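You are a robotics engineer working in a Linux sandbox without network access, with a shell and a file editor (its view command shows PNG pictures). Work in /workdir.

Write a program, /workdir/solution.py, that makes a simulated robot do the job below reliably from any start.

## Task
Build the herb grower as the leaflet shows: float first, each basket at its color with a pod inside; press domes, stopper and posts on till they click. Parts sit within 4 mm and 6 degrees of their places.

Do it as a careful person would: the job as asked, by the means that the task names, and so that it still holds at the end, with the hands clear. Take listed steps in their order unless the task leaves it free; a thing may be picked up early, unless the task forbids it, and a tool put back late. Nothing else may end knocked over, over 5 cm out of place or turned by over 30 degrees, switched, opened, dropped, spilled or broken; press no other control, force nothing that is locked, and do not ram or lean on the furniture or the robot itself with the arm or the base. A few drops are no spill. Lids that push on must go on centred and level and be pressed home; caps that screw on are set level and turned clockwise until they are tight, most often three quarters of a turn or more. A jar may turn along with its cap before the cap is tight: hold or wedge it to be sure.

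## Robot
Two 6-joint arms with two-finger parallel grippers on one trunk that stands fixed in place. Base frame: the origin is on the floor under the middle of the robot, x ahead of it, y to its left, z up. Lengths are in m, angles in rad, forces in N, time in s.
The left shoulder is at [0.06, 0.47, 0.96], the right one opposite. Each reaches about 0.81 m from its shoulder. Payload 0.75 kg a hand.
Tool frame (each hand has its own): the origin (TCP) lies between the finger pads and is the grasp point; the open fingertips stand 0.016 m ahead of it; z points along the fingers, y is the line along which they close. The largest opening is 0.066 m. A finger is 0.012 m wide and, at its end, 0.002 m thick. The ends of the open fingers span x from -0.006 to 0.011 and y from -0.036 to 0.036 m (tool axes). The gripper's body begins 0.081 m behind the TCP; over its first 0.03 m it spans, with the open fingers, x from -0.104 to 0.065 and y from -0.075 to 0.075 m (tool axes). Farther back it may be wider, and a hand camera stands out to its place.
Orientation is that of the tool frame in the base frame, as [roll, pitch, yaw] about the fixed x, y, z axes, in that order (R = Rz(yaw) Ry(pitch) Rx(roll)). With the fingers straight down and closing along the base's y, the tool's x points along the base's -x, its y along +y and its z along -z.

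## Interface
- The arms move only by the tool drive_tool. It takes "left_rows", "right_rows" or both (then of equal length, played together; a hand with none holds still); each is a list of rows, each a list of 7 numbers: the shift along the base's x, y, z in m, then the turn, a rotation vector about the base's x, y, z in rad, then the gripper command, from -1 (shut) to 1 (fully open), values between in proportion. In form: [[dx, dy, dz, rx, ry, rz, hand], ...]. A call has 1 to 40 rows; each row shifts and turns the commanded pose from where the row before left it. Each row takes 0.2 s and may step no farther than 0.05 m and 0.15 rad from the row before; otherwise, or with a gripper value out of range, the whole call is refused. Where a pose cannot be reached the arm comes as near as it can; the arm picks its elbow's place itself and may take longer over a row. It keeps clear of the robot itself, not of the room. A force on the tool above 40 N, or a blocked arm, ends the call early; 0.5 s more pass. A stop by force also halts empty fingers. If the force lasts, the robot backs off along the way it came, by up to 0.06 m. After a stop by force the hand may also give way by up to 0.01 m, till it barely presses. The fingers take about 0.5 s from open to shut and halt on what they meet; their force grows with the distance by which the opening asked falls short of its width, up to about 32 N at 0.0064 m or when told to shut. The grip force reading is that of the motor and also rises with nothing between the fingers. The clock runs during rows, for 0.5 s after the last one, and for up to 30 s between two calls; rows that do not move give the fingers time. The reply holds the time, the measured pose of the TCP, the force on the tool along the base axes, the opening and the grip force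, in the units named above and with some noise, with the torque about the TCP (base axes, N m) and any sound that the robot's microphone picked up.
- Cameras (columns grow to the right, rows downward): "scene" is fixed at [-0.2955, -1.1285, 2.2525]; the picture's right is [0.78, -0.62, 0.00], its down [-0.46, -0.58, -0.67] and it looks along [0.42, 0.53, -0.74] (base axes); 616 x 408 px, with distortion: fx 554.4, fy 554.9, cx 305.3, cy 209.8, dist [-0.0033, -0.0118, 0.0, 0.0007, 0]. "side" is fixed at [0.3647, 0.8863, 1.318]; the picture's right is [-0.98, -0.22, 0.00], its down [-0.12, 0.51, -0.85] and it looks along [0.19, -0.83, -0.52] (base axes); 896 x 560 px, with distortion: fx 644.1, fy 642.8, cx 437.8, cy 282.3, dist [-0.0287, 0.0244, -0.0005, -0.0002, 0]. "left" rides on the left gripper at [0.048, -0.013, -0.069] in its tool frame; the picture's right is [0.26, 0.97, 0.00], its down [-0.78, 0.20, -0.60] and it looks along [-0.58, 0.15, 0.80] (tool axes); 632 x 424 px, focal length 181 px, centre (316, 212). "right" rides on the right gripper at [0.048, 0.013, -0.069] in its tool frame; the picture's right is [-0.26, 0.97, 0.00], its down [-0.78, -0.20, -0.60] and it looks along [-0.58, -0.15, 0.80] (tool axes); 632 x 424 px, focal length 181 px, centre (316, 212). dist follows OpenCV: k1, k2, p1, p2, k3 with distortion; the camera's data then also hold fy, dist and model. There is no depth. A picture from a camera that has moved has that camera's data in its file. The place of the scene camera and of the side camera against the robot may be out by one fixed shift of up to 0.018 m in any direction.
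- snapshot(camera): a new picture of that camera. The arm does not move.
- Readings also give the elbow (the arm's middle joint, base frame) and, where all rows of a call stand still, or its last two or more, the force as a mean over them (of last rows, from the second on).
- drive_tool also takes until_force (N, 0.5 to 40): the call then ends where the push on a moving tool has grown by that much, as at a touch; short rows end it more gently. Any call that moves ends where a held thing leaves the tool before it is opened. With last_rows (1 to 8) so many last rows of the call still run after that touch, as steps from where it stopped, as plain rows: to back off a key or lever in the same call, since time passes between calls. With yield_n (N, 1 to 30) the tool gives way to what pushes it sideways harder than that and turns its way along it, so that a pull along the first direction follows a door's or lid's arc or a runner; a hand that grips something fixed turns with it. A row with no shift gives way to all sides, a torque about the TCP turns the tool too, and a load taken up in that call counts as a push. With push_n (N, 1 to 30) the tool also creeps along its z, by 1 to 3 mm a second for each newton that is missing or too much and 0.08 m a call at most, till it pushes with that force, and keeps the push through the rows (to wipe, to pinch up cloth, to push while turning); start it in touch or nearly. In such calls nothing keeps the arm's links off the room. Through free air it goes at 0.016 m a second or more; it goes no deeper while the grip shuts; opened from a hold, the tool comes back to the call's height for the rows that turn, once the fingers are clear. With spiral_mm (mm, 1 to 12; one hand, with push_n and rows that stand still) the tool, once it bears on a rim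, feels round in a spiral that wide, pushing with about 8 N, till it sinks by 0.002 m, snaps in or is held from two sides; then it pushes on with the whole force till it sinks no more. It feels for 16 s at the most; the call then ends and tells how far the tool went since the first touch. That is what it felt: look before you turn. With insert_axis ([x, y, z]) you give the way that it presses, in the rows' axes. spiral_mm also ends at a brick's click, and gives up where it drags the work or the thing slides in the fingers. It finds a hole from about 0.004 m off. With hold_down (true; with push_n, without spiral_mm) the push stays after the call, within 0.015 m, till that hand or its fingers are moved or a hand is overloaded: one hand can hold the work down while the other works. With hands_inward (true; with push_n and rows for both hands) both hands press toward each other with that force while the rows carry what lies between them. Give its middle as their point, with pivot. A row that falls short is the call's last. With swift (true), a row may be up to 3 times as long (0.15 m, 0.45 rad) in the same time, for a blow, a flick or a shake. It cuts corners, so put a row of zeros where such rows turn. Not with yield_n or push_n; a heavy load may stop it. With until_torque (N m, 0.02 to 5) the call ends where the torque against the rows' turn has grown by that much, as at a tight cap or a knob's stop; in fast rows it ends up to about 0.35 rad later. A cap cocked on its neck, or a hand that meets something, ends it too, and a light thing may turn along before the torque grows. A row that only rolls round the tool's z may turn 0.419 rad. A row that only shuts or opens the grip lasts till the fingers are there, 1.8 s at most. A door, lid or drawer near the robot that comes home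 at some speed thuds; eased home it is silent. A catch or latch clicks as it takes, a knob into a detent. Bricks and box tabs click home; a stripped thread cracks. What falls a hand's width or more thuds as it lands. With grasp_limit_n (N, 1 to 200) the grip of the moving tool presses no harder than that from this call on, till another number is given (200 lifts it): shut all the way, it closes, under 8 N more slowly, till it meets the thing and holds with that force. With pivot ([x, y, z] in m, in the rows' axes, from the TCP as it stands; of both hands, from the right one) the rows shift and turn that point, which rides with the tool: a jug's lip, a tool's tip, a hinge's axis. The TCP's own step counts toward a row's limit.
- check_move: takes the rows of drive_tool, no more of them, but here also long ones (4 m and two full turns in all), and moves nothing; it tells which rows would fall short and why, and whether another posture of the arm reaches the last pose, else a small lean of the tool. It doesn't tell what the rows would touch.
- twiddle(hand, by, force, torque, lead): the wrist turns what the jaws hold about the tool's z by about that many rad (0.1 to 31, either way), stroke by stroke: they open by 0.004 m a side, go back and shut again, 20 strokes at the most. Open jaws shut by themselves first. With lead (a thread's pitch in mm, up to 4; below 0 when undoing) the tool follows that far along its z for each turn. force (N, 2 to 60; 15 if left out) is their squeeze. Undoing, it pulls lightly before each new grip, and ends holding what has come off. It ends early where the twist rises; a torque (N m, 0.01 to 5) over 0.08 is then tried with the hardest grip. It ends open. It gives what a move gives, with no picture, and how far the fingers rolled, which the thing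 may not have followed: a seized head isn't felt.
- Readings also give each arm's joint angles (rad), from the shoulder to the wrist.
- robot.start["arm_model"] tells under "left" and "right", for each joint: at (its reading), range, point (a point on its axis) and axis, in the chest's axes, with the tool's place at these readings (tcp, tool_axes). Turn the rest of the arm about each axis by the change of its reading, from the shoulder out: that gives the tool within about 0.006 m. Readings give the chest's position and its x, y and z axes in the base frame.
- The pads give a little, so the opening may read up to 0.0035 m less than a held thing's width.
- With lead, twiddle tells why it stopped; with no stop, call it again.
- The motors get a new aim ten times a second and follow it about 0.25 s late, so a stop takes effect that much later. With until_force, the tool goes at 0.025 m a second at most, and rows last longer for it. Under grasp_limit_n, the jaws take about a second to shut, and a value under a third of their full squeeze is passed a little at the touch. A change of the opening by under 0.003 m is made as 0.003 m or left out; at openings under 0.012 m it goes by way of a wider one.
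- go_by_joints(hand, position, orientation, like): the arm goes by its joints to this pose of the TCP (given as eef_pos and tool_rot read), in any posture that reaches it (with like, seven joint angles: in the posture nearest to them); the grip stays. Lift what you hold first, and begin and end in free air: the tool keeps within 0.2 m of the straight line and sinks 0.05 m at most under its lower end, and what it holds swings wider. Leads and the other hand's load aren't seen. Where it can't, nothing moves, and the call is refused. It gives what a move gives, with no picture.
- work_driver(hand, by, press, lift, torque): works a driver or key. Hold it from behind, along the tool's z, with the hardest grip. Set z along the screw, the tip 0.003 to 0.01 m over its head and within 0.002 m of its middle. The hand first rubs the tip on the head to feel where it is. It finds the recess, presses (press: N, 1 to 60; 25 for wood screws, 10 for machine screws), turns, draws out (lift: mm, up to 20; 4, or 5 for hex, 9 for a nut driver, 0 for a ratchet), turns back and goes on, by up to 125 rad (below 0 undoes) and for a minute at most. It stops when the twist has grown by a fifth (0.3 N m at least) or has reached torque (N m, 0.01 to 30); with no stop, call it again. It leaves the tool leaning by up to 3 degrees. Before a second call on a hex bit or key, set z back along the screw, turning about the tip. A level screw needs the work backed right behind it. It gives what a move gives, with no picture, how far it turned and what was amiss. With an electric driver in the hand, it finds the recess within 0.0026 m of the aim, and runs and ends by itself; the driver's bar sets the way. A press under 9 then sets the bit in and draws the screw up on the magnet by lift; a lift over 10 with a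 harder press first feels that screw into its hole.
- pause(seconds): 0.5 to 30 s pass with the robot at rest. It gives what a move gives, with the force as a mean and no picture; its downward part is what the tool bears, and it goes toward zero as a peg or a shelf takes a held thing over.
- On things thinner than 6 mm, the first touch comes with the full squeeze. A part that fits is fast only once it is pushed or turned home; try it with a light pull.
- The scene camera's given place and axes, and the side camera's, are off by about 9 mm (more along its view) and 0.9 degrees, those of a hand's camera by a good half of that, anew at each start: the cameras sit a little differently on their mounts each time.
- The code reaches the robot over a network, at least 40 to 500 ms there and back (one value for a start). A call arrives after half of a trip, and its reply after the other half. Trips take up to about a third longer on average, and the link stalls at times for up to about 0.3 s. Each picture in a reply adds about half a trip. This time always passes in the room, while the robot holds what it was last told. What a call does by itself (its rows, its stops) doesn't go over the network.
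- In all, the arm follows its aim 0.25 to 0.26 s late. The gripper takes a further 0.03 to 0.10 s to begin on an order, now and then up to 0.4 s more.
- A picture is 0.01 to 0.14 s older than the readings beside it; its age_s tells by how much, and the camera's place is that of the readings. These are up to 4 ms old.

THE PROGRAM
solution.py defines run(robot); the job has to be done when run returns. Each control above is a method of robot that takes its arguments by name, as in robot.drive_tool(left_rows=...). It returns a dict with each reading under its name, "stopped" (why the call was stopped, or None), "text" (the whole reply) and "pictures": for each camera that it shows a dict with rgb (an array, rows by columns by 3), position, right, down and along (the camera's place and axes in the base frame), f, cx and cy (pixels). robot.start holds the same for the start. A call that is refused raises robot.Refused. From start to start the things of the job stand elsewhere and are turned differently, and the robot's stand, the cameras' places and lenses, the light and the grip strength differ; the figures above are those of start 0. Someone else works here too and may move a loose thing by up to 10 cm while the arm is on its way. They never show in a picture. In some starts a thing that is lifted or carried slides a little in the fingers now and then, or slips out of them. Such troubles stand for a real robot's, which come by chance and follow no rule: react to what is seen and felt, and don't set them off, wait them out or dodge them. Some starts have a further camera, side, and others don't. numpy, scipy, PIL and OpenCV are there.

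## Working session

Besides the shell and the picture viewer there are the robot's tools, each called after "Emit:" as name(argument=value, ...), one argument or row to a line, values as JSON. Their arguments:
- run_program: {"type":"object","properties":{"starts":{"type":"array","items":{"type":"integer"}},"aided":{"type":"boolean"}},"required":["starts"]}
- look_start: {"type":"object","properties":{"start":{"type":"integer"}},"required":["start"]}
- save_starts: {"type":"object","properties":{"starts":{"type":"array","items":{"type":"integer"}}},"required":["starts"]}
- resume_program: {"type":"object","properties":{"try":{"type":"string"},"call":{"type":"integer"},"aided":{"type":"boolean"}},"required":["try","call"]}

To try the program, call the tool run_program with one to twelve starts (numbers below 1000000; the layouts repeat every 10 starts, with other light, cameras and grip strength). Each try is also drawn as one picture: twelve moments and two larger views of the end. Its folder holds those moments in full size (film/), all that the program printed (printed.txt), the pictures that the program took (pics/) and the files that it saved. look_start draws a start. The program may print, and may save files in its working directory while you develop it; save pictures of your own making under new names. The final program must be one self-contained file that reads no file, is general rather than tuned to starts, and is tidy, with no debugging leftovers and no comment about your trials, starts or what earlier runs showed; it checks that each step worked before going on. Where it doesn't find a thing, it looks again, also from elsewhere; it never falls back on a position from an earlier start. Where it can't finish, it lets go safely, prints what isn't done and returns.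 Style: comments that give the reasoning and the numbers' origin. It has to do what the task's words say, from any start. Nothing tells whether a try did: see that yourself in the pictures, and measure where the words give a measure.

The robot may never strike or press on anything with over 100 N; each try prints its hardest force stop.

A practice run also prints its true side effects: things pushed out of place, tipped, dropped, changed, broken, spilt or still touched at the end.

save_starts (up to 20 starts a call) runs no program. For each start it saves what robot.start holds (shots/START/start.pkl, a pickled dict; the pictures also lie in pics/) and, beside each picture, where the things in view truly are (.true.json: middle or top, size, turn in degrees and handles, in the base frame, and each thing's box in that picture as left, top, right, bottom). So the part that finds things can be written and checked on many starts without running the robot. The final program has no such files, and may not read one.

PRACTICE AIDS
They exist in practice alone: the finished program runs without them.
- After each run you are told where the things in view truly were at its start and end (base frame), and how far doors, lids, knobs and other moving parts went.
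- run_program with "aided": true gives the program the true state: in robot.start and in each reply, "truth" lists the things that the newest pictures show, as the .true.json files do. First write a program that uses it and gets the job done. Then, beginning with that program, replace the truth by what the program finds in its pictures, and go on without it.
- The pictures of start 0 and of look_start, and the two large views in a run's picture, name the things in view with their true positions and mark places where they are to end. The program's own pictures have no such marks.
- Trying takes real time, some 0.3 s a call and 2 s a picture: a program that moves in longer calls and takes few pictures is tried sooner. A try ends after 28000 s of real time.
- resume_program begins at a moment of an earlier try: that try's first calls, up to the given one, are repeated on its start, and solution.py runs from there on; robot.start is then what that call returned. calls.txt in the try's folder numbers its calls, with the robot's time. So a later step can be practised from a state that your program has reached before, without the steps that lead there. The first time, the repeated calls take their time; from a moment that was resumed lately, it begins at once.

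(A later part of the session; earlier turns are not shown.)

```bash
cd /workdir && wc -l src/*.py && cat src/i_hands.py
```

```text
   109 src/a_head.py
   253 src/b_arm.py
    52 src/c_parts.py
   202 src/c_shape.py
   131 src/c_view.py
   157 src/d_calib.py
    25 src/dev_log.py
   262 src/e_find.py
    51 src/e_fit.py
   124 src/f_room.py
   233 src/g_plan.py
   278 src/h_eyes.py
   390 src/i_hands.py
   261 src/j_job.py
  2528 total


# ---------------------------------------------------------------- handling

# Where a small part is tried in turn, in mm beside the measured seat: along the camera's line of
# sight, where pictures tell least, and across it. Aim and move together scatter by about 1 mm.
ASIDE = [(0, 0), (0, 0), (1.5, 0), (-1.5, 0), (0, 1.5), (0, -1.5), (0, 0)]
FIRM = np.arange(6, 40, 5)      # N; push fits take 5 to 45, and the robot stops itself at 40


class Seat:
    """Where a part belongs: a point (mm) of the things that bear it. On its way the part first meets them
    at the height depth; it is in if it stops less than slack above its place. A part that fingers cannot
    follow is let go above its place and slides the rest."""

    def __init__(self, name, bases, point, depth, slack, clicks=False, slides=0):
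        self.name, self.bases, self.point = name, bases, np.array(point) * MM
        self.depth, self.slack, self.clicks, self.slides = depth * MM, slack * MM, clicks, slides * MM

    @property
    def pose(self):
        points = [place(base.pose, self.point) for base in self.bases]
        along = points[-1] - points[0] if len(points) > 1 else self.bases[0].pose[:3, 0]
        return pose(np.mean(points, 0), turn(2, np.arctan2(along[1], along[0])))

    @property
    def release(self):
        return shifted(self.pose, self.slides * UP)

    def holds(self, thing):
        """Whether the part, as last measured, is in. A long part that is not rides up with one side."""
        shape = thing.shape
        point = 0 * UP if shape is POST else shape.middle
        off = place(thing.pose, point) - place(self.pose, point)
        if norm(off) < 0.03: say('seated?', thing.name, off * 1000, lean_of(thing.pose) / DEG, thing.pose[2, :2] * np.ptp(shape.box, axis=0)[:2] * 1000)  #dev
        level = lean_of(thing.pose) < 8 * DEG if shape.round else np.abs(thing.pose[2, :2]) @ np.ptp(shape.box, axis=0)[:2] < self.slack
        highest = self.slack * (0.7 if shape.round and not self.clicks else 1)
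        return level and not thing.askew and norm(off[:2]) < 5 * MM and -8 * MM < off[2] < highest


def squared(hold):
    """A round thing's pose in the tool frame after the pads have centred it and turned it square to them."""
    axis = hold[:3, 2]
    pinched = hold[:3, 3] + axis * ((PADS - hold[:3, 3]) @ axis)
    return pose(pinched * [1, 0, 1], spin(np.cross(axis, unit(axis * [1, 0, 1])))) @ pose(-pinched) @ hold


def aim(arm, goal, near):
    """The tool's pose that puts the held thing at a goal; a round thing keeps the turn it has near there."""
    R = (near @ arm.hold)[:3, :3]
    if arm.held.shape.round:
        goal = pose(goal[:3, 3], spin(np.cross(R[:, 2], goal[:3, 2])) @ R)
    return goal @ inverse(arm.hold)


class Hands:
    def __init__(self, room, eyes):
        self.room, self.eyes = room, eyes

    def rise(self, arm, height=LIFT):
        """Straight up, as far as the arm reaches."""
        path = arm.line(shifted(arm.tool, height * UP))
        path = path[np.cumprod(arm.slack(path) > min(0, arm.slack(arm.q)) - 0.04) > 0]
        return arm.follow(path, pace=0.012, free=False) if len(path) else None

    def take(self, thing, move):
        """Checks from above that the thing is still there, goes down and shuts the fingers on it."""
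        arm, grasp = move.arm, move.grasp
        self.eyes.use(arm)
        arm.grip = 2 * grasp.opening / FULL_OPENING - 1
        self.room.travel(arm, shifted(move.tool, LIFT * UP))
        planned, view, thing.views = thing.pose, arm.look(), []
        # Each time this picture disagrees with the earlier ones, they count for less.
        margins = (1, 0.8, 0.4) if thing.shape is POST else (2, 0.8) if thing.shape.round else (1, 0.3)
        share = self.eyes.confirm(thing, [view], *np.multiply(margins, min(1 + thing.doubts, 4 / margins[0])))
        note('hover', view, [thing], self.room)  #dev
        if share is not None and share <= max(0, usual(thing) - 0.06 * thing.doubts):
            thing.doubts += 1
            raise Trouble(f"the {thing.name} is not where it was")
        loose = thing.shape.round and 30 * DEG < lean_of(thing.pose) < 150 * DEG or not grasp.width
        move.tool = target = thing.pose @ inverse(planned) @ move.tool
        arm.settle(shifted(target, min(LIFT, (thing.shape.radius + thing.middle[2] + 0.018 - target[2, 3])) * UP))
        stop = arm.follow(arm.line(target), pace=0.01, free=False)
        for within in np.linspace(1.8, 3.5, 9) * MM:
            # Near the end of its reach the hand may shift by millimetres as it eases, so that comes before the check.
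            stop = stop or arm.ease()
            say('down', gap(arm.tool, target) * 1000, 'tilt', np.degrees(np.arccos(min(1, -target[2, 2]))))  #dev
            # Beside a lying thing the fingertips may meet the table a little early, which does no harm.
            off = norm((target[:3, 3] - arm.tcp) * [1, 1, 0.55 if loose and arm.tcp[2] > target[2, 3] else 1])
            if stop or off > 9 * MM:
                break
            if off < within:
                arm.shut(thing.shape.squeeze)
                say('shut', thing.name, arm.opening * 1000, (grasp.width or 0) * 1000, arm.reply[arm.name + '_grip_force'], gap(arm.tool, target) * 1000)  #dev
                # The pads give by up to 3.5 mm.
                wider = arm.opening - (grasp.width or min(arm.opening, 2 * thing.shape.box[1, 0]))
                if arm.opening < 2 * MM or wider < -5 * MM:
                    break
                if wider < 3 * MM and (loose or -1 * MM - within < arm.tcp[2] - target[2, 3] < within + 2.7 * MM):
                    hold = inverse(arm.tool) @ thing.pose
                    return squared(hold) if thing.shape.round else hold
                if loose:                   # it may roll away as the fingers open
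                    break
                if wider > 3 * MM:          # the fingertips have caught a flange or shoulder just below
                    target = shifted(target, 2 * MM * UP)
                arm.set_opening(grasp.opening)
            stop = arm.follow(arm.line(target), pace=0.004, free=False)
        arm.set_opening(grasp.opening)
        self.rise(arm)
        raise Trouble(f"the fingers did not close well on the {thing.name}")

    def pick(self, thing, move):
        """Takes and lifts a thing. A short part that was found tipped, or that sits oddly in the fingers,
        may be askew by more than pictures show."""
        arm, shape, tipped = move.arm, thing.shape, 6 * DEG < lean_of(thing.pose) < 60 * DEG
        arm.hold = arm.first_hold = self.take(thing, move)
        arm.held, arm.took = thing, move
        if shape is DOME and self.eyes.anchor.distance(thing.middle[None], 1)[0] < 0.04:
            # Wedged on its basket it would take that along; a small circle lets the deck knock the basket off.
            self.rise(arm, 16 * MM)
            arm.follow(arm.ik(shifted(arm.tool, 6 * MM * turn(2, HEADINGS)[:, :, 0])), pace=0.004, free=False)
        self.rise(arm)
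        _, share = self.look_at_hand(arm)
        if not shape.round:
            arm.first_hold = arm.hold
        elif shape is not POST and not thing.rested:
            thing.askew |= tipped or arm.opening > (move.grasp.width or 0) + 1 * MM or share < usual(thing) + 0.03
        say('picked', thing.name, 'askew', thing.askew, tipped, (arm.opening - (move.grasp.width or 0)) * 1000, share)  #dev

    def look_at_hand(self, arm, *earlier):
        """A picture of the held thing, and the share of its edges that fit there."""
        if arm.opening < 2 * MM:
            raise Trouble(f"the {arm.held.name} has slipped out")
        view = arm.look()
        share = self.eyes.post_in_hand(arm, [*earlier, view]) if arm.held.shape is POST else self.eyes.in_hand(arm, view)
        note('held', view, [arm.held], self.room)  #dev
        return view, share

    def let_go(self, arm):
        arm.ease()
        thing, arm.held, narrow = arm.held, None, arm.opening + 2 * MM
        wide = min(max(arm.took.grasp.opening, arm.opening + 8 * MM), FULL_OPENING)
        for _ in range(3):
            arm.set_opening(wide)
            if arm.opening > wide - 3 * MM:
                break
            # The fingers are inside a basket's mouth, and spread there they would lift it.
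            arm.set_opening(min(narrow, arm.opening - 3 * MM))
            self.rise(arm, 6 * MM)
        self.rise(arm)
        return thing

    def drag(self, thing, move, goal):
        arm, step = move.arm, goal @ inverse(thing.pose)
        hold = self.take(thing, move)
        arm.follow(arm.line(step @ arm.tool), pace=0.006, free=False)
        dragged = arm.tool @ hold
        self.eyes.put(thing, pose([*dragged[:2, 3], thing.pose[2, 3]], turn(2, heading_of(dragged))))
        arm.set_opening(move.grasp.opening)
        self.rise(arm)

    def roll(self, basket, move, rolled, way):
        """Pushes a lying basket along with the part in the hand, slowly enough for it to stop when that does."""
        arm, basket.views = move.arm, []
        self.room.travel(arm, shifted(move.tool, LIFT * UP))
        view = self.look_at_hand(arm)[0]
        note('roll', view, [basket], self.room)  #dev
        if self.eyes.confirm(basket, [view], 2, 0.8) != 0:
            arm.settle(aim(arm, way[0], move.tool), within=1.5 * MM)
            arm.follow(arm.ik(shifted(arm.tool, way[:, :3, 3] - way[0, :3, 3])), pace=0.003, free=False)
            basket.pose = rolled
            self.rise(arm)

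    def sink(self, arm, target, heights, short):
        """Lowers the tool to one height over the target after the other, till it stays behind: it has
        touched then, with about 0.7 N for each millimetre. short tells how high it still is."""
        for height in heights:
            # Near full reach a single move may fall short by chance, so an early touch has to be felt twice.
            for _ in range(2 if height > 0 else 1):
                stop = arm.follow(arm.line(shifted(target, height * UP)), pace=0.004, free=False)
                say('lower', height * 1000, short() * 1000, gap(target, arm.tool) * 1000, arm.reply[arm.name + '_wrist_force'])  #dev
                if stop:
                    return
                if short() < height + (3.5 if height > 0 else 2) * MM:
                    break
            else:
                return

    def set_down(self, arm, tool, hold):
        """Puts the held thing where that tool pose and hold would have it, to be taken anew."""
        goal = tool @ hold
        self.room.travel(arm, shifted(tool, (0.03 if arm.held.shape.round else LIFT) * UP))
        self.look_at_hand(arm)
        target = aim(arm, goal, tool)
        if arm.slack(arm.ik(target)) < -0.03:       # it has swung too far in the fingers to be righted here
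            target = tool
        arm.settle(shifted(target, 0.022 * UP), tries=1)
        self.sink(arm, target, np.array([3, -2.5, -6, -10]) * MM, lambda: arm.tcp[2] - target[2, 3])
        say('set down', gap(target, arm.tool) * 1000, goal[:3, 3] * 1000)  #dev
        thing = self.let_go(arm)
        thing.askew, thing.rested = False, True
        thing.pose = shifted(goal, (thing.pose[:3, 3] - goal[:3, 3]) * [1, 1, 0])
        view = arm.look()
        if self.eyes.confirm(thing, [view], 2.5, 1) and lean_of(goal) < 1 * DEG:
            thing.views = [view]
        note('set down', view, [thing], self.room)  #dev

    def put_back(self, arm):
        hold = inverse(arm.took.grasp.pose)
        for seat in self.room.stands:
            if arm.held.shape is POST and seat.holds(arm.held.at(arm.took.tool @ hold)):
                return self.insert(arm.took, seat)
        self.set_down(arm, arm.took.tool, hold)

    def put_away(self, arm):
        """Frees the hand in any case: if the part cannot go back, it goes down where it is."""
        try:
            self.put_back(arm)
        except Trouble:
            if arm.opening > 2 * MM:
                height = carry(arm.held.pose, arm.held.shape.skin)[:, 2].min() - self.room.table
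                target = shifted(arm.tool, -height * UP)
                self.sink(arm, target, np.arange(height, -0.01, -0.008), lambda: arm.tcp[2] - target[2, 3])
            self.let_go(arm)

    def vantage(self, arm, tool, seat, earlier):
        """A pose near the seat from which the held thing and the fingers hide little of it, and which
        differs from the earlier ones."""
        shifts = np.array([r * turn(2, heading)[:, 0] + (seat.depth + height) * UP for r, height in (
            (0.02, 0.02), (0.04, 0.02), (0.07, 0.03), (0.1, 0.06)) for heading in HEADINGS[::2]] + [(seat.depth + 0.02) * UP])
        T = shifted(tool, shifts)
        score = (100 * np.minimum(self.room.clearance(arm, arm.ik(T), arm.opening, loaded=True) - 0.01, 0)
                 + 100 * np.minimum(arm.slack(arm.ik(T)), 0) - 8 * norm(shifts[:, :2]))
        entry, near = seat.release[:3, 3] + seat.depth * UP, 0.02 if arm.held.shape.round else 0.15
        for k in np.flatnonzero(score > score.max() - 3):
            shown = sum((1 / (1 + (norm(self.room.in_sight(arm, T[k], base) - entry) / near) ** 4)).sum()
                        for base in (seat.bases if arm.held.shape is not LAMP else [self.eyes.anchor]))
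            score[k] += np.log(1 + shown) - 0.4 * sum(norm(T[k, :3, 3] - view.tool[:3, 3]) < 0.02 for view in earlier)
        return T[score.argmax()]

    def backdrop(self, arm, tool):
        """A picture of the held post against the bare deck, or else a tray. Against the table its foot is lost."""
        shifts = np.array([r * turn(2, heading)[:, 0] + height * UP
                           for r in np.arange(0, 0.25, 0.03) for heading in HEADINGS for height in (0.04, 0.07, 0.1)])
        T = shifted(tool, shifts)
        eye = place(T, arm.stated_mount[:3, 3])[:, None]
        rays = carry(T @ arm.hold, [10 * MM * turn(2, a)[:, 0] + h * UP for a in HEADINGS[::3] for h in (0, 0.03)]) - eye
        score = (100 * np.minimum(self.room.clearance(arm, arm.ik(T), arm.opening, loaded=True) - 0.014, 0)
                 + 100 * np.minimum(arm.slack(arm.ik(T)) - 0.02, 0) - 2 * norm(shifts))
        for thing in self.room.things:
            if thing.shape in (DECK, SMALL_TRAY, LARGE_TRAY):
                behind = eye + rays * (thing.pose[2, 3] + PLATE * MM - eye[..., 2:]) / rays[..., 2:]
                bare = (thing.distance(behind - 2 * MM * UP) < 0) & (self.room.distance(behind + 8 * MM * UP) > 6 * MM)
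                score += bare.mean(1) * (1 if thing.shape is DECK else 0.6)
        self.room.travel(arm, T[score.argmax()])
        view = arm.look()
        note('backdrop', view, [arm.held], self.room)  #dev
        return view

    def line_up(self, arm, tool, seat, views):
        """Measures the held thing and its seat in one picture, so that the camera's errors drop out."""
        earlier = [self.backdrop(arm, tool)] if arm.held.shape is POST else []
        self.room.travel(arm, self.vantage(arm, tool, seat, views))
        view, _ = self.look_at_hand(arm, *earlier)
        self.eyes.follow_work([view])
        for base in seat.bases:
            if base is not self.eyes.anchor and arm.held.shape.round and self.eyes.confirm(base, [view], 1.2, 0.5) == 0:
                raise Trouble(f"the {base.name} is not in its place")
        note('line up', view, [arm.held, self.eyes.anchor] + seat.bases, self.room)  #dev
        return view

    def insert(self, move, seat):
        """Lowers the held part into its seat. If it lands on the rim, it is lifted and tried a little aside."""
        arm, tool, views = move.arm, move.tool, []
        thing, clicks = arm.held, arm.clicks
        for aside in ASIDE[:{DECK: 1, LAMP: 2}.get(thing.shape)]:         # a miss loosens the hold on a long part
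            views.append(self.line_up(arm, tool, seat, views))
            tool = aim(arm, seat.release, tool)
            across = unit(tool[:3, 1] * [1, 1, 0])
            target = shifted(tool, (aside[0] * np.cross(across, UP) + aside[1] * across) * MM)
            above = shifted(target, (seat.depth + 6 * MM) * UP)
            self.room.travel(arm, above)
            arm.settle(above, within=0.7 * MM)
            say('above', aside, gap(target, arm.tool) * 1000, 'tilt', np.degrees(np.arccos(-target[2, 2])))  #dev
            if self.lower(arm, target, seat) or arm.clicks > clicks:
                break
            self.rise(arm, max(5 * MM, above[2, 3] + 5 * MM - arm.tcp[2]))
        else:
            # Either the part or its seat is not where it seems, so both are measured anew.
            thing.askew = thing.shape is not POST
            for base in seat.bases + [self.eyes.anchor]:
                base.views = []
            raise Trouble(f"the {thing.name} does not go in")
        if thing.shape is LAMP:
            # The posts have 3 mm of play at their tops, so the bar is drawn over the middle of the deck.
            arm.follow(arm.line(shifted(arm.tool, (self.eyes.anchor.middle - thing.middle) * [1, 1, 0])), pace=0.004, free=False)
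            for post in seat.bases:
                post.pose = pose(post.pose[:3, 3])
        self.let_go(arm)
        thing.pose, thing.clicked, thing.rested = seat.pose, arm.clicks > clicks, False
        if seat.clicks:
            self.room.work.append(thing)
        else:
            self.eyes.measure(thing, arm)

    def lower(self, arm, target, seat):
        """Whether the part went in."""
        shape, goal = arm.held.shape, target @ arm.hold
        # A long part that catches with one end tips, so both ends count.
        ends = np.array([[-1, 0, 0], [1, 0, 0]]) * shape.box[1, 0] * (not shape.round)

        def short():
            return (carry(arm.tool @ arm.hold, ends) - carry(goal, ends))[:, 2].max()

        first = seat.depth - 6 * MM
        heights = np.linspace(first, -3 * MM, int((first + 3 * MM) / ((5 if shape is DOME else 10) * MM)) + 2)
        self.sink(arm, target, [first, 0] if seat.slides else [*heights, -6 * MM], short)
        # A deck that rides on its 6 mm lip hardly shows it; higher up it has met the float's stem, which only gives way.
        for low, high, radius in {DECK: [(-9, 7.5, 4), (2, 7.5, 4)], LAMP: [(seat.slack / MM, 25, 5)] * 4}.get(shape, []):
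            if low < short() / MM < high:
                self.rub(arm, target, radius * MM)
                self.sink(arm, target, [-4 * MM], short)
        if not shape.round and self.look_at_hand(arm)[1] < 0.7 and shape is DECK:
            return False                    # it has twisted in the fingers; otherwise 0.9 of its edges show
        # Through the grip alone a part takes 0.45 of the squeeze; then the fingers just slide.
        if seat.clicks and short() < seat.slack + 2 * MM:
            self.bear(arm, arm.hold[:3, 3], np.linspace(0, 0.45 * shape.squeeze, 4)[1:])
        say('short', short() * 1000, gap(target, arm.tool) * 1000)  #dev
        skidded = seat.clicks and norm(gap(target, arm.tool)[:2]) > 6 * MM
        return short() < seat.slack and not skidded

    def rub(self, arm, target, radius):
        """Slides a long part round in a widening spiral, so that one side after the other drops in. The joints
        are so soft that their commands must also run ahead by the part's friction, 1.2 N under a push of 1.4 N."""
        phase = np.linspace(0, 1, 73)[1:]
        size = np.minimum(0.3 + phase, 6 * (1 - phase)).clip(0, 1)
        way = size[:, None] * turn(2, 6 * np.pi * phase)[:, :, 0]
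        wag = 0.8 * DEG * size * np.sin(10 * np.pi * phase)
        q = arm.ik(nudged(shifted(target, (arm.tcp[2] - target[2, 3] - 2 * MM) * UP), np.c_[radius * way, wag[:, None] * UP]))
        arm.follow(q + arm.give(q, 1.2 * way - 1.4 * UP), pace=0.004, free=False)
        say('rub', gap(target, arm.tool) * 1000)  #dev

    def bear(self, arm, at, forces):
        """Presses harder and harder till it clicks."""
        over, clicks = arm.tool, arm.clicks
        for force in forces:
            stop = arm.press(over, force, at)
            say('press', force, gap(over, arm.tool) * 1000, arm.reply[arm.name + '_wrist_force'], arm.opening * 1000)  #dev
            # Bare fingertips that drift aside are about to skid off.
            drift = arm.tcp - over[:3, 3]
            if stop or arm.clicks > clicks or norm(drift) > 12 * MM or not arm.held and norm(drift[:2]) > 4.5 * MM:
                break
        arm.ease()

    def poke(self, thing, seat, move):
        """Presses with shut fingers on a part that has not clicked. Returns whether it sat well enough for that."""
        arm, planned, clicks = move.arm, thing.pose, move.arm.clicks
        self.eyes.use(arm)
        arm.grip = -1.0
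        self.room.travel(arm, shifted(move.tool, 0.035 * UP))
        view = arm.look()
        self.eyes.follow_work([view])
        note('push', view, [thing, self.eyes.anchor], self.room)  #dev
        target = thing.pose @ inverse(planned) @ move.tool
        arm.settle(shifted(target, (seat.depth + 4 * MM) * UP))
        self.sink(arm, target, np.array([3, -3, -6]) * MM, lambda: arm.tcp[2] - target[2, 3])
        # Higher up it is cocked on the rim, and lower down the fingers have missed it.
        high = arm.tcp[2] - target[2, 3]
        sits = -4 * MM < high < 7 * MM
        if sits and arm.clicks == clicks:
            # One that may be cocked gets only the first two pushes, or it would spring off.
            self.bear(arm, place(inverse(target) @ thing.pose, thing.shape.height * UP), FIRM if high < 3.5 * MM else FIRM[:2])
        # Unless it has clicked, it is set anew if it stays high, as a wedged one does by 5 mm, or after two presses.
        thing.askew = not sits or arm.tcp[2] - target[2, 3] > 2.5 * MM or thing.presses == 1
        say('pushed', thing.name, gap(target, arm.tool) * 1000)  #dev
        self.rise(arm, 0.035)
        return sits

    def drive_in(self, post, seat, move):
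        """Takes a post that has not clicked by its top pin, sets it upright and presses on its shoulder."""
        arm = move.arm
        arm.hold = arm.first_hold = self.take(post, move)
        arm.held, arm.took = post, move
        upright = aim(arm, seat.pose, arm.tool)
        arm.follow(arm.line(shifted(upright, (arm.tcp[2] - upright[2, 3]) * UP)), pace=0.004, free=False)
        self.bear(arm, PADS, FIRM)
        say('pushed', post.name, gap(upright, arm.tool) * 1000)  #dev
        self.let_go(arm)
        post.pose = seat.pose
        return True
```

```bash
cd /workdir && cat src/h_eyes.py
```

```text
# ---------------------------------------------------------------- looking

# Tool poses that show the whole work place, 6 cm above the tallest part, and that turn the hand
# enough to calibrate the arm: x, y (m), heading and tilt (degrees).
SURVEY = {"left": [(.50, .45, 0, 10), (.53, .47, -60, 5), (.57, .48, -110, 15), (.48, .37, -160, -15), (.56, .37, 65, 15),
                   (.51, .40, -20, 30), (.52, .29, -80, 25), (.45, .18, -35, 25), (.44, .13, 35, 10), (.50, .25, -130, 10)],
          "right": [(.49, -.31, 0, 10), (.55, -.33, 75, 15), (.52, -.25, 130, 5), (.45, -.30, 170, -20), (.55, -.35, 20, 35),
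                    (.51, -.28, -50, 10), (.49, -.19, 40, 25), (.42, -.12, -15, 15), (.47, -.13, 105, 15), (.42, -.08, 55, 40)]}
SURVEY_HEIGHT = {"left": 1.0, "right": 0.98}
WORK_PLACE = (0.3, -0.6), (0.88, 0.76)
FOUND = 0.28                # a thing that is there scores about 0.5, a bare place at most 0.15
PADS = (TIP - 5 * UP) * MM  # where the fingertips bear on a thing, in the tool frame


def usual(thing):
    """The least share of its edges that a thing usually shows in a close picture. A dome's are faint,
    and a post mirrors its surroundings."""
    return 0.5 if thing.shape in (DOME, POST) else 0.62


def levelled(thing):
    """The thing's pose without a lean that is too slight to be real."""
    if lean_of(thing.pose) > min(6 * DEG, 6 * MM / (thing.shape.height if thing.shape.round else thing.shape.radius)):
        return thing.pose
    R = turn(2, heading_of(thing.pose))
    return pose(thing.middle - R @ thing.shape.middle, R)


class Eyes:
    """Keeps the room's picture of the things true."""

    def __init__(self, room, arms):
        self.room, self.arms, self.surveys = room, arms, 0

    def park(self, arm):
        home = pose([0.28, 0.56 * arm.side, 1.08], tool_axes(0.3 * arm.side, 0))
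        if norm(arm.tcp - home[:3, 3]) > 0.05:
            self.room.travel(arm, home)

    def use(self, arm):
        """Only one arm is over the table at a time."""
        for other in self.arms:
            if other is not arm:
                self.park(other)

    def survey(self):
        """Pictures of the whole work place; each survey looks from other sides than the one before."""
        views, swivel = [], (0, 25, -25)[self.surveys % 3]
        self.surveys += 1
        for arm in self.arms:
            self.use(arm)
            for x, y, heading, tilt in SURVEY[arm.name]:
                T = pose([x, y, SURVEY_HEIGHT[arm.name]], tool_axes((heading + swivel) * DEG, tilt * DEG))
                if arm.slack(arm.ik(T)) > 0 and self.room.clearance(arm, arm.ik(T), arm.opening, loaded=True) > 0.02:
                    self.room.travel(arm, T)
                    views.append(arm.look())
        return views

    def locate(self, alike, poses, views):
        """Gives things of one kind the best of these poses, once fitted. Returns those that got none."""
        missing = list(alike)
        others = [thing for thing in self.room.things if thing not in alike]
        for score, edges, paint, trial in second_thoughts(alike[0], ranked(alike[0], poses, views, others), views, others):
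            taken = any(norm(trial.middle - thing.middle) < 0.02 for thing in alike if thing not in missing)
            clear = trial.shape.round or alike[0].pose is None or edges > usual(trial) - 0.04
            if missing and score > FOUND and clear and not taken:
                thing = missing.pop(0)
                say('locate', thing.name, edges, paint, 'lean', lean_of(trial.pose) / DEG, trial.middle * 1000, '' if thing.pose is None else (trial.middle - thing.middle) * 1000)  #dev
                self.put(thing, levelled(trial))
            elif missing and not taken: say('  weak', trial.name, edges, paint, trial.middle * 1000)  #dev
        return missing

    def put(self, thing, T):
        """The trough, and once it is on the deck, stand for all that is mounted."""
        if thing in self.room.work and thing is self.anchor:
            self.room.move_work(thing.pose, T)
        thing.pose = T
        if thing not in self.room.things:
            self.room.things.append(thing)

    @property
    def anchor(self):
        return next((thing for thing in self.room.work if thing.shape is DECK), self.room.work[0])

    def candidates(self, thing, views, low, high, places):
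        """Poses that a thing's paint suggests: on the table or a tray, or on the deck once that is on."""
        room = self.room
        rivals = [other for other in room.things if other.paints == thing.paints == ["white"] and (thing.pose is None or other.shape is LEAFLET)]
        poses = guesses(thing, views, room.table, low, high, places, rivals)
        if not thing.shape.round and thing.pose is not None:
            # Left at its seat, a long part may ride 16 mm high on the posts' pins or the float's stem.
            level = thing.middle[2] - thing.shape.middle[2] - thing.shape.rests[0][1]
            for raised in (0, 8 * MM, 16 * MM) if level > room.table + 0.02 else ():
                poses += guesses(thing, views, level + raised, low, high, 1)
            # A close look may not show which end is which, but no push turns a thing right round.
            return [T @ pose(R=turn(2, np.pi * (T[:3, 0] @ thing.pose[:3, 0] < 0))) for T in poses]
        if thing.shape.clear and room.work:
            thing = Thing(thing.name, thing.shape, thing.paints + ["grey"])
            poses += guesses(thing, views, room.table, low, high, places)
        if room.work and self.anchor.shape is DECK and thing.shape.round:
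            def over_deck(T):
                return (np.abs(place(inverse(self.anchor.pose) @ T, thing.shape.middle)[:2]) < DECK.box[1, :2]).all()

            poses = [T for T in poses if not over_deck(T)]
            if (np.abs(self.anchor.middle[:2] - np.add(low, high) / 2) < np.subtract(high, low) / 2 + 0.13).all():
                poses += filter(over_deck, guesses(thing, views, room.table + (RIM + 3) * MM, low, high, places))
        return poses

    def find_post(self, post, views, low, high, fallen):
        """Whether a post is in an area. One that stands has its foot in a socket or an ear and leans
        in their play, by up to 8 degrees; in an ear it stands 3 mm high till it has clicked."""
        others = [other for other in self.room.things if other is not post]
        stands = [seat for seat in self.room.stands if (low < seat.pose[:2, 3]).all() and (seat.pose[:2, 3] < high).all()
                  and not any(other.shape is POST and seat.holds(other) for other in others)]
        for tray in {seat.bases[0] for seat in stands if not seat.clicks}:
            self.confirm(tray, views, 2.5, 1.5)
        standing = [nudged(seat.pose, np.array([0, 0, 3 * MM * (seat.clicks and not post.clicked), x, y, 0])) for seat in stands
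                    for x, y in itertools.product(np.arange(-7.5, 8, 1.5) * DEG, repeat=2) if np.hypot(x, y) < 8 * DEG]
        for lying in (False, True)[:1 + fallen]:
            results = [(0, 0, post)]
            for trial in map(post.at, lying_posts(views, self.room, post, low, high) if lying else standing):
                loose = spread(trial, 4, 3, 2, 2) if lying else spread(trial, 1.5, 1.5, 1, 1)
                results.append((*fit_post(trial, showing(trial, views)[:5], loose, others), trial))
            score, edges, trial = max(results, key=lambda result: result[0])
            say('find post', lying, score, edges, trial.pose[:3, 3] * 1000, trial.pose[:3, 2] / DEG)  #dev
            # Where there is no post, these stay under 1.3 and 0.5, or one of them does; and what
            # mimics a post is seldom both upright and just where the post was, so then less will do.
            expected = norm(trial.pose[:3, 3] - post.pose[:3, 3]) < 6 * MM and lean_of(trial.pose) < 2.5 * DEG
            if score > 1.33 - 0.2 * expected and edges > 0.57 - 0.05 * expected:
                post.pose = black_end_up(trial, views) if lying else trial.pose
                return True
        return False

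    def search(self, thing, views, reach):
        """Whether pictures show a thing within a reach of where it was, or with no reach anywhere."""
        spot = thing.middle[:2]
        area = (spot - reach - thing.shape.radius, spot + reach + thing.shape.radius) if reach else WORK_PLACE
        if thing.shape is POST:
            # The edges of a long part can mimic a lying post, so one that stood is first sought standing.
            return self.find_post(thing, views, *area, not reach or reach > 0.1 or lean_of(thing.pose) > 30 * DEG)
        return not self.locate([thing], [thing.pose] + self.candidates(thing, views, *area, 2), views)

    def looks(self, arm, thing, distance, count):
        self.use(arm)
        views = []
        for _ in range(count):
            views.append(self.room.look_at(arm, thing, distance + 0.5 * thing.shape.radius, views))
        return views

    def inspect(self, thing, arm):
        """Finds out from two sides how a thing lies. If it has gone, it is looked for in the 10 cm
        around, then everywhere."""
        thing.views, work = [], self.room.work
        if thing.shape is TROUGH:
            self.put(thing, shifted(thing.pose, (self.room.table - thing.pose[2, 3]) * UP))
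        for reach, distance, count in ((0.02, 0.17, 2), (0.13, 0.27, 3), (None, 0, 0)):
            views = self.looks(arm, thing, distance, count) if reach else self.survey()
            if count == 2 and thing is not self.anchor and self.anchor.distance(thing.middle[None], 1)[0] < 0.04:
                self.follow_work(views)
            found = self.search(thing, views, reach)
            for view in views: note('inspect', view, [thing], self.room)  #dev
            if not found:
                continue
            if count != 2:
                views = self.looks(arm, thing, 0.17, 2)
                if thing.shape is POST:
                    self.search(thing, views, 0.02)
                else:
                    self.confirm(thing, views, 3, 3, 3 * (lean_of(thing.pose) > 0))
            thing.views = views
            for other in self.room.things:
                if other is not thing and other.shape.round and other.shape is not POST and other not in work + [arm.held]:
                    if norm(other.middle - thing.middle) < 0.12:
                        self.confirm(other, views, 2.5, 2)
            return
        raise Trouble(f"the {thing.name} is nowhere to be seen")

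    def measure(self, thing, arm):
        """Makes the pose of a part in its seat exact. If it is not there, it is left without views,
        to be searched for."""
        views = self.looks(arm, thing, 0.17, 2)
        self.follow_work(views)
        if thing.shape is POST:
            there = self.search(thing, views, 0.02)
        else:
            there = (self.confirm(thing, views, 1.5, 2.5, 1.5) or 0) > usual(thing)
        thing.views = views if there or thing.clicked else []
        for view in views: note('measure', view, [thing], self.room)  #dev

    def confirm(self, thing, views, shift, height, lean=None):
        """How well a thing shows where it was, as the share of its edges: 0 if it is not there, None if
        the pictures show too little of that place. If it is there, its pose is made exact. Shift, height
        (mm) and lean (degrees) say how far off it may be; unless told otherwise, a level thing stays level."""
        trial, views = thing.at(thing.pose), showing(thing, views)
        others = [other for other in self.room.things if other is not thing]
        if sum(len(view.edges(thing, others)[0]) for view in views) < (20 if thing.shape.round else 35):
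            say('confirm', thing.name, 'hidden')  #dev
            return None
        lean = 2 * (lean_of(thing.pose) > 1 * DEG) if lean is None else lean
        edges = fit(trial, views, spread(trial, shift, height, lean, 2 if thing.shape.round else 1), others)
        paint = likeness(trial, views, others) if thing.shape.round and not thing.shape.clear else 1
        say('confirm', thing.name, edges, paint, (trial.middle - thing.middle) * 1000, gap(thing.pose, trial.pose)[3:] / DEG)  #dev
        if edges < usual(thing) - 0.12 or paint < 0.15:
            return 0
        self.put(thing, trial.pose)
        return edges

    def follow_work(self, views):
        """Keeps track of the trough and all that is on it. Past a long part so little of it shows
        that the fit could slide along the line of sight, so its height is then taken as known."""
        hidden = views[0].arm.held and not views[0].arm.held.shape.round
        if self.confirm(self.anchor, views, *((1.2, 0.3) if hidden else (2.5, 1.5))) == 0:
            self.anchor.views = []
            note('work gone', views[-1], [self.anchor], self.room)  #dev
            raise Trouble("the trough is not where it was")

    def in_hand(self, arm, view):
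        """Measures how the held thing sits, and returns the share of its edges that fit. The pads fix
        it across; along them it may have slid or swung. One picture tells little of its distance or of
        a short thing's swing, so the way it was taken counts till it has clearly changed."""
        thing, R, pads = arm.held, view.tool[:3, :3], place(view.tool, PADS)
        others, results = [other for other in self.room.things if other is not thing], []
        down = -UP - R[:, 1] * (R[:, 1] @ -UP)
        step = min(10 * MM / thing.shape.radius, 11 * DEG)
        swings = [k * step for k in sorted(range(-6, 7), key=abs) if abs(k) * step < 40 * DEG]
        slips = [(slide, turn(1, swing)) for slide in (0, 5 * MM, 10 * MM) for swing in swings]
        if thing.shape is DECK:                 # the pads have only its 8 mm edge, so it also tips endwise
            slips = [(0, turn(1, swing) @ turn(0, tip)) for swing in swings[:7] for tip in swings[:5]]
        loose = 1 if arm.took.grasp.width else 2.5
        swing = 2 * loose * min(1, thing.shape.radius / 0.05) ** 3
        for slide, slip in slips:
            trial = thing.at(shifted(view.tool @ pose(PADS, slip) @ pose(-PADS) @ arm.first_hold, slide * down))
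            S = np.zeros((6, 7))
            S[:3, :3] = loose * R * [1 * MM, 0.5 * MM, 1 * MM]
            S[3:, 3:6] = R * np.array([loose, 3.5 if results else swing, loose]) * DEG
            S[:3, 3:6], S[:3, 6] = np.cross(S[3:, 3:6].T, trial.pose[:3, 3] - pads).T, down * (2.5 if results else 1) * MM
            edges, paint = fit(trial, [view], S, others, shake=0.15 * MM), likeness(trial, [view], others)
            # By chance a wrong pose finds up to 0.15 more of its edges than a fair one; a real slip shows far more.
            score = edges + 0.2 * paint * (not thing.shape.clear) - (0.18 if thing.shape.round else 0.06) * bool(results)
            results.append((score, edges, paint, trial))
            if len(results) == 1 and edges > 0.82:
                break
        _, edges, paint, trial = best = max(results, key=lambda result: result[0])
        hold = inverse(view.tool) @ trial.pose
        say('in hand', thing.name, [r[3] for r in results].index(trial), edges, paint, 'first', results[0][1], results[0][2], (place(hold @ inverse(arm.first_hold), PADS) - PADS) * 1000, gap(arm.first_hold, hold)[3:] / DEG, 'w', arm.opening * 1000)  #dev
        if edges > (0.4 if best is results[0] else 0.6):
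            arm.hold, thing.pose = hold, arm.tool @ hold
            if best is not results[0]:
                arm.first_hold = hold
        return edges

    def post_in_hand(self, arm, views):
        """Likewise for a post, which swings easily and looks much the same a little farther off. So
        it is always fitted afresh from all the ways it may have slipped since it was taken."""
        views, down, results = [view.from_tool() for view in views], -arm.first_hold[:3, 2], []
        for slide, swing in itertools.product(range(-4, 21, 4), range(-15, 16, 3)):
            trial = arm.held.at(shifted(pose(PADS, turn(1, swing * DEG)) @ pose(-PADS) @ arm.first_hold, slide * MM * down))
            S = np.c_[np.diag([1 * MM, 0.5 * MM, 1 * MM, 1 * DEG, 2 * DEG, 1 * DEG]), np.r_[2.5 * MM * down, 0, 0, 0]]
            S[:3, 3:6] = np.cross(S[3:, 3:6].T, trial.pose[:3, 3] - PADS).T
            score, edges = fit_post(trial, views, S, shake=0.15 * MM)
            slid = (place(trial.pose @ inverse(arm.first_hold), PADS) - PADS) @ down / MM
            swung = gap(arm.first_hold, trial.pose)[4] / DEG
            results.append((score - 0.02 * min(abs(swung), 6) - 0.03 * np.clip(abs(slid) - 2, 0, 6), edges, trial.pose))
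        score, edges, hold = max(results, key=lambda result: result[0])
        say('in hand post', len(views), score, edges, (place(hold @ inverse(arm.first_hold), PADS) - PADS) @ down / MM, gap(arm.first_hold, hold)[3:] / DEG, 'w', arm.opening * 1000)  #dev
        if edges > 0.4:
            arm.hold, arm.held.pose = hold, arm.tool @ hold
        return edges

    def label_colours(self, deck, views, colours):
        """The colours in the order of the deck's labels."""
        patch = np.array([(x, y, PLATE) for x in range(-20, 21, 4) for y in (-10, -8, 8, 10)])
        points = np.array([carry(deck.pose, (patch + [*label, 0]) * MM) for label in LABELS])
        share = {colour: votes(showing(deck, views)[:6], [colour], points).mean(1) for colour in colours}
        say('labels', {c: np.round(s * 100) for c, s in share.items()})  #dev
        return max(itertools.permutations(colours), key=lambda order: sum(share[c][k] for k, c in enumerate(order)))
```

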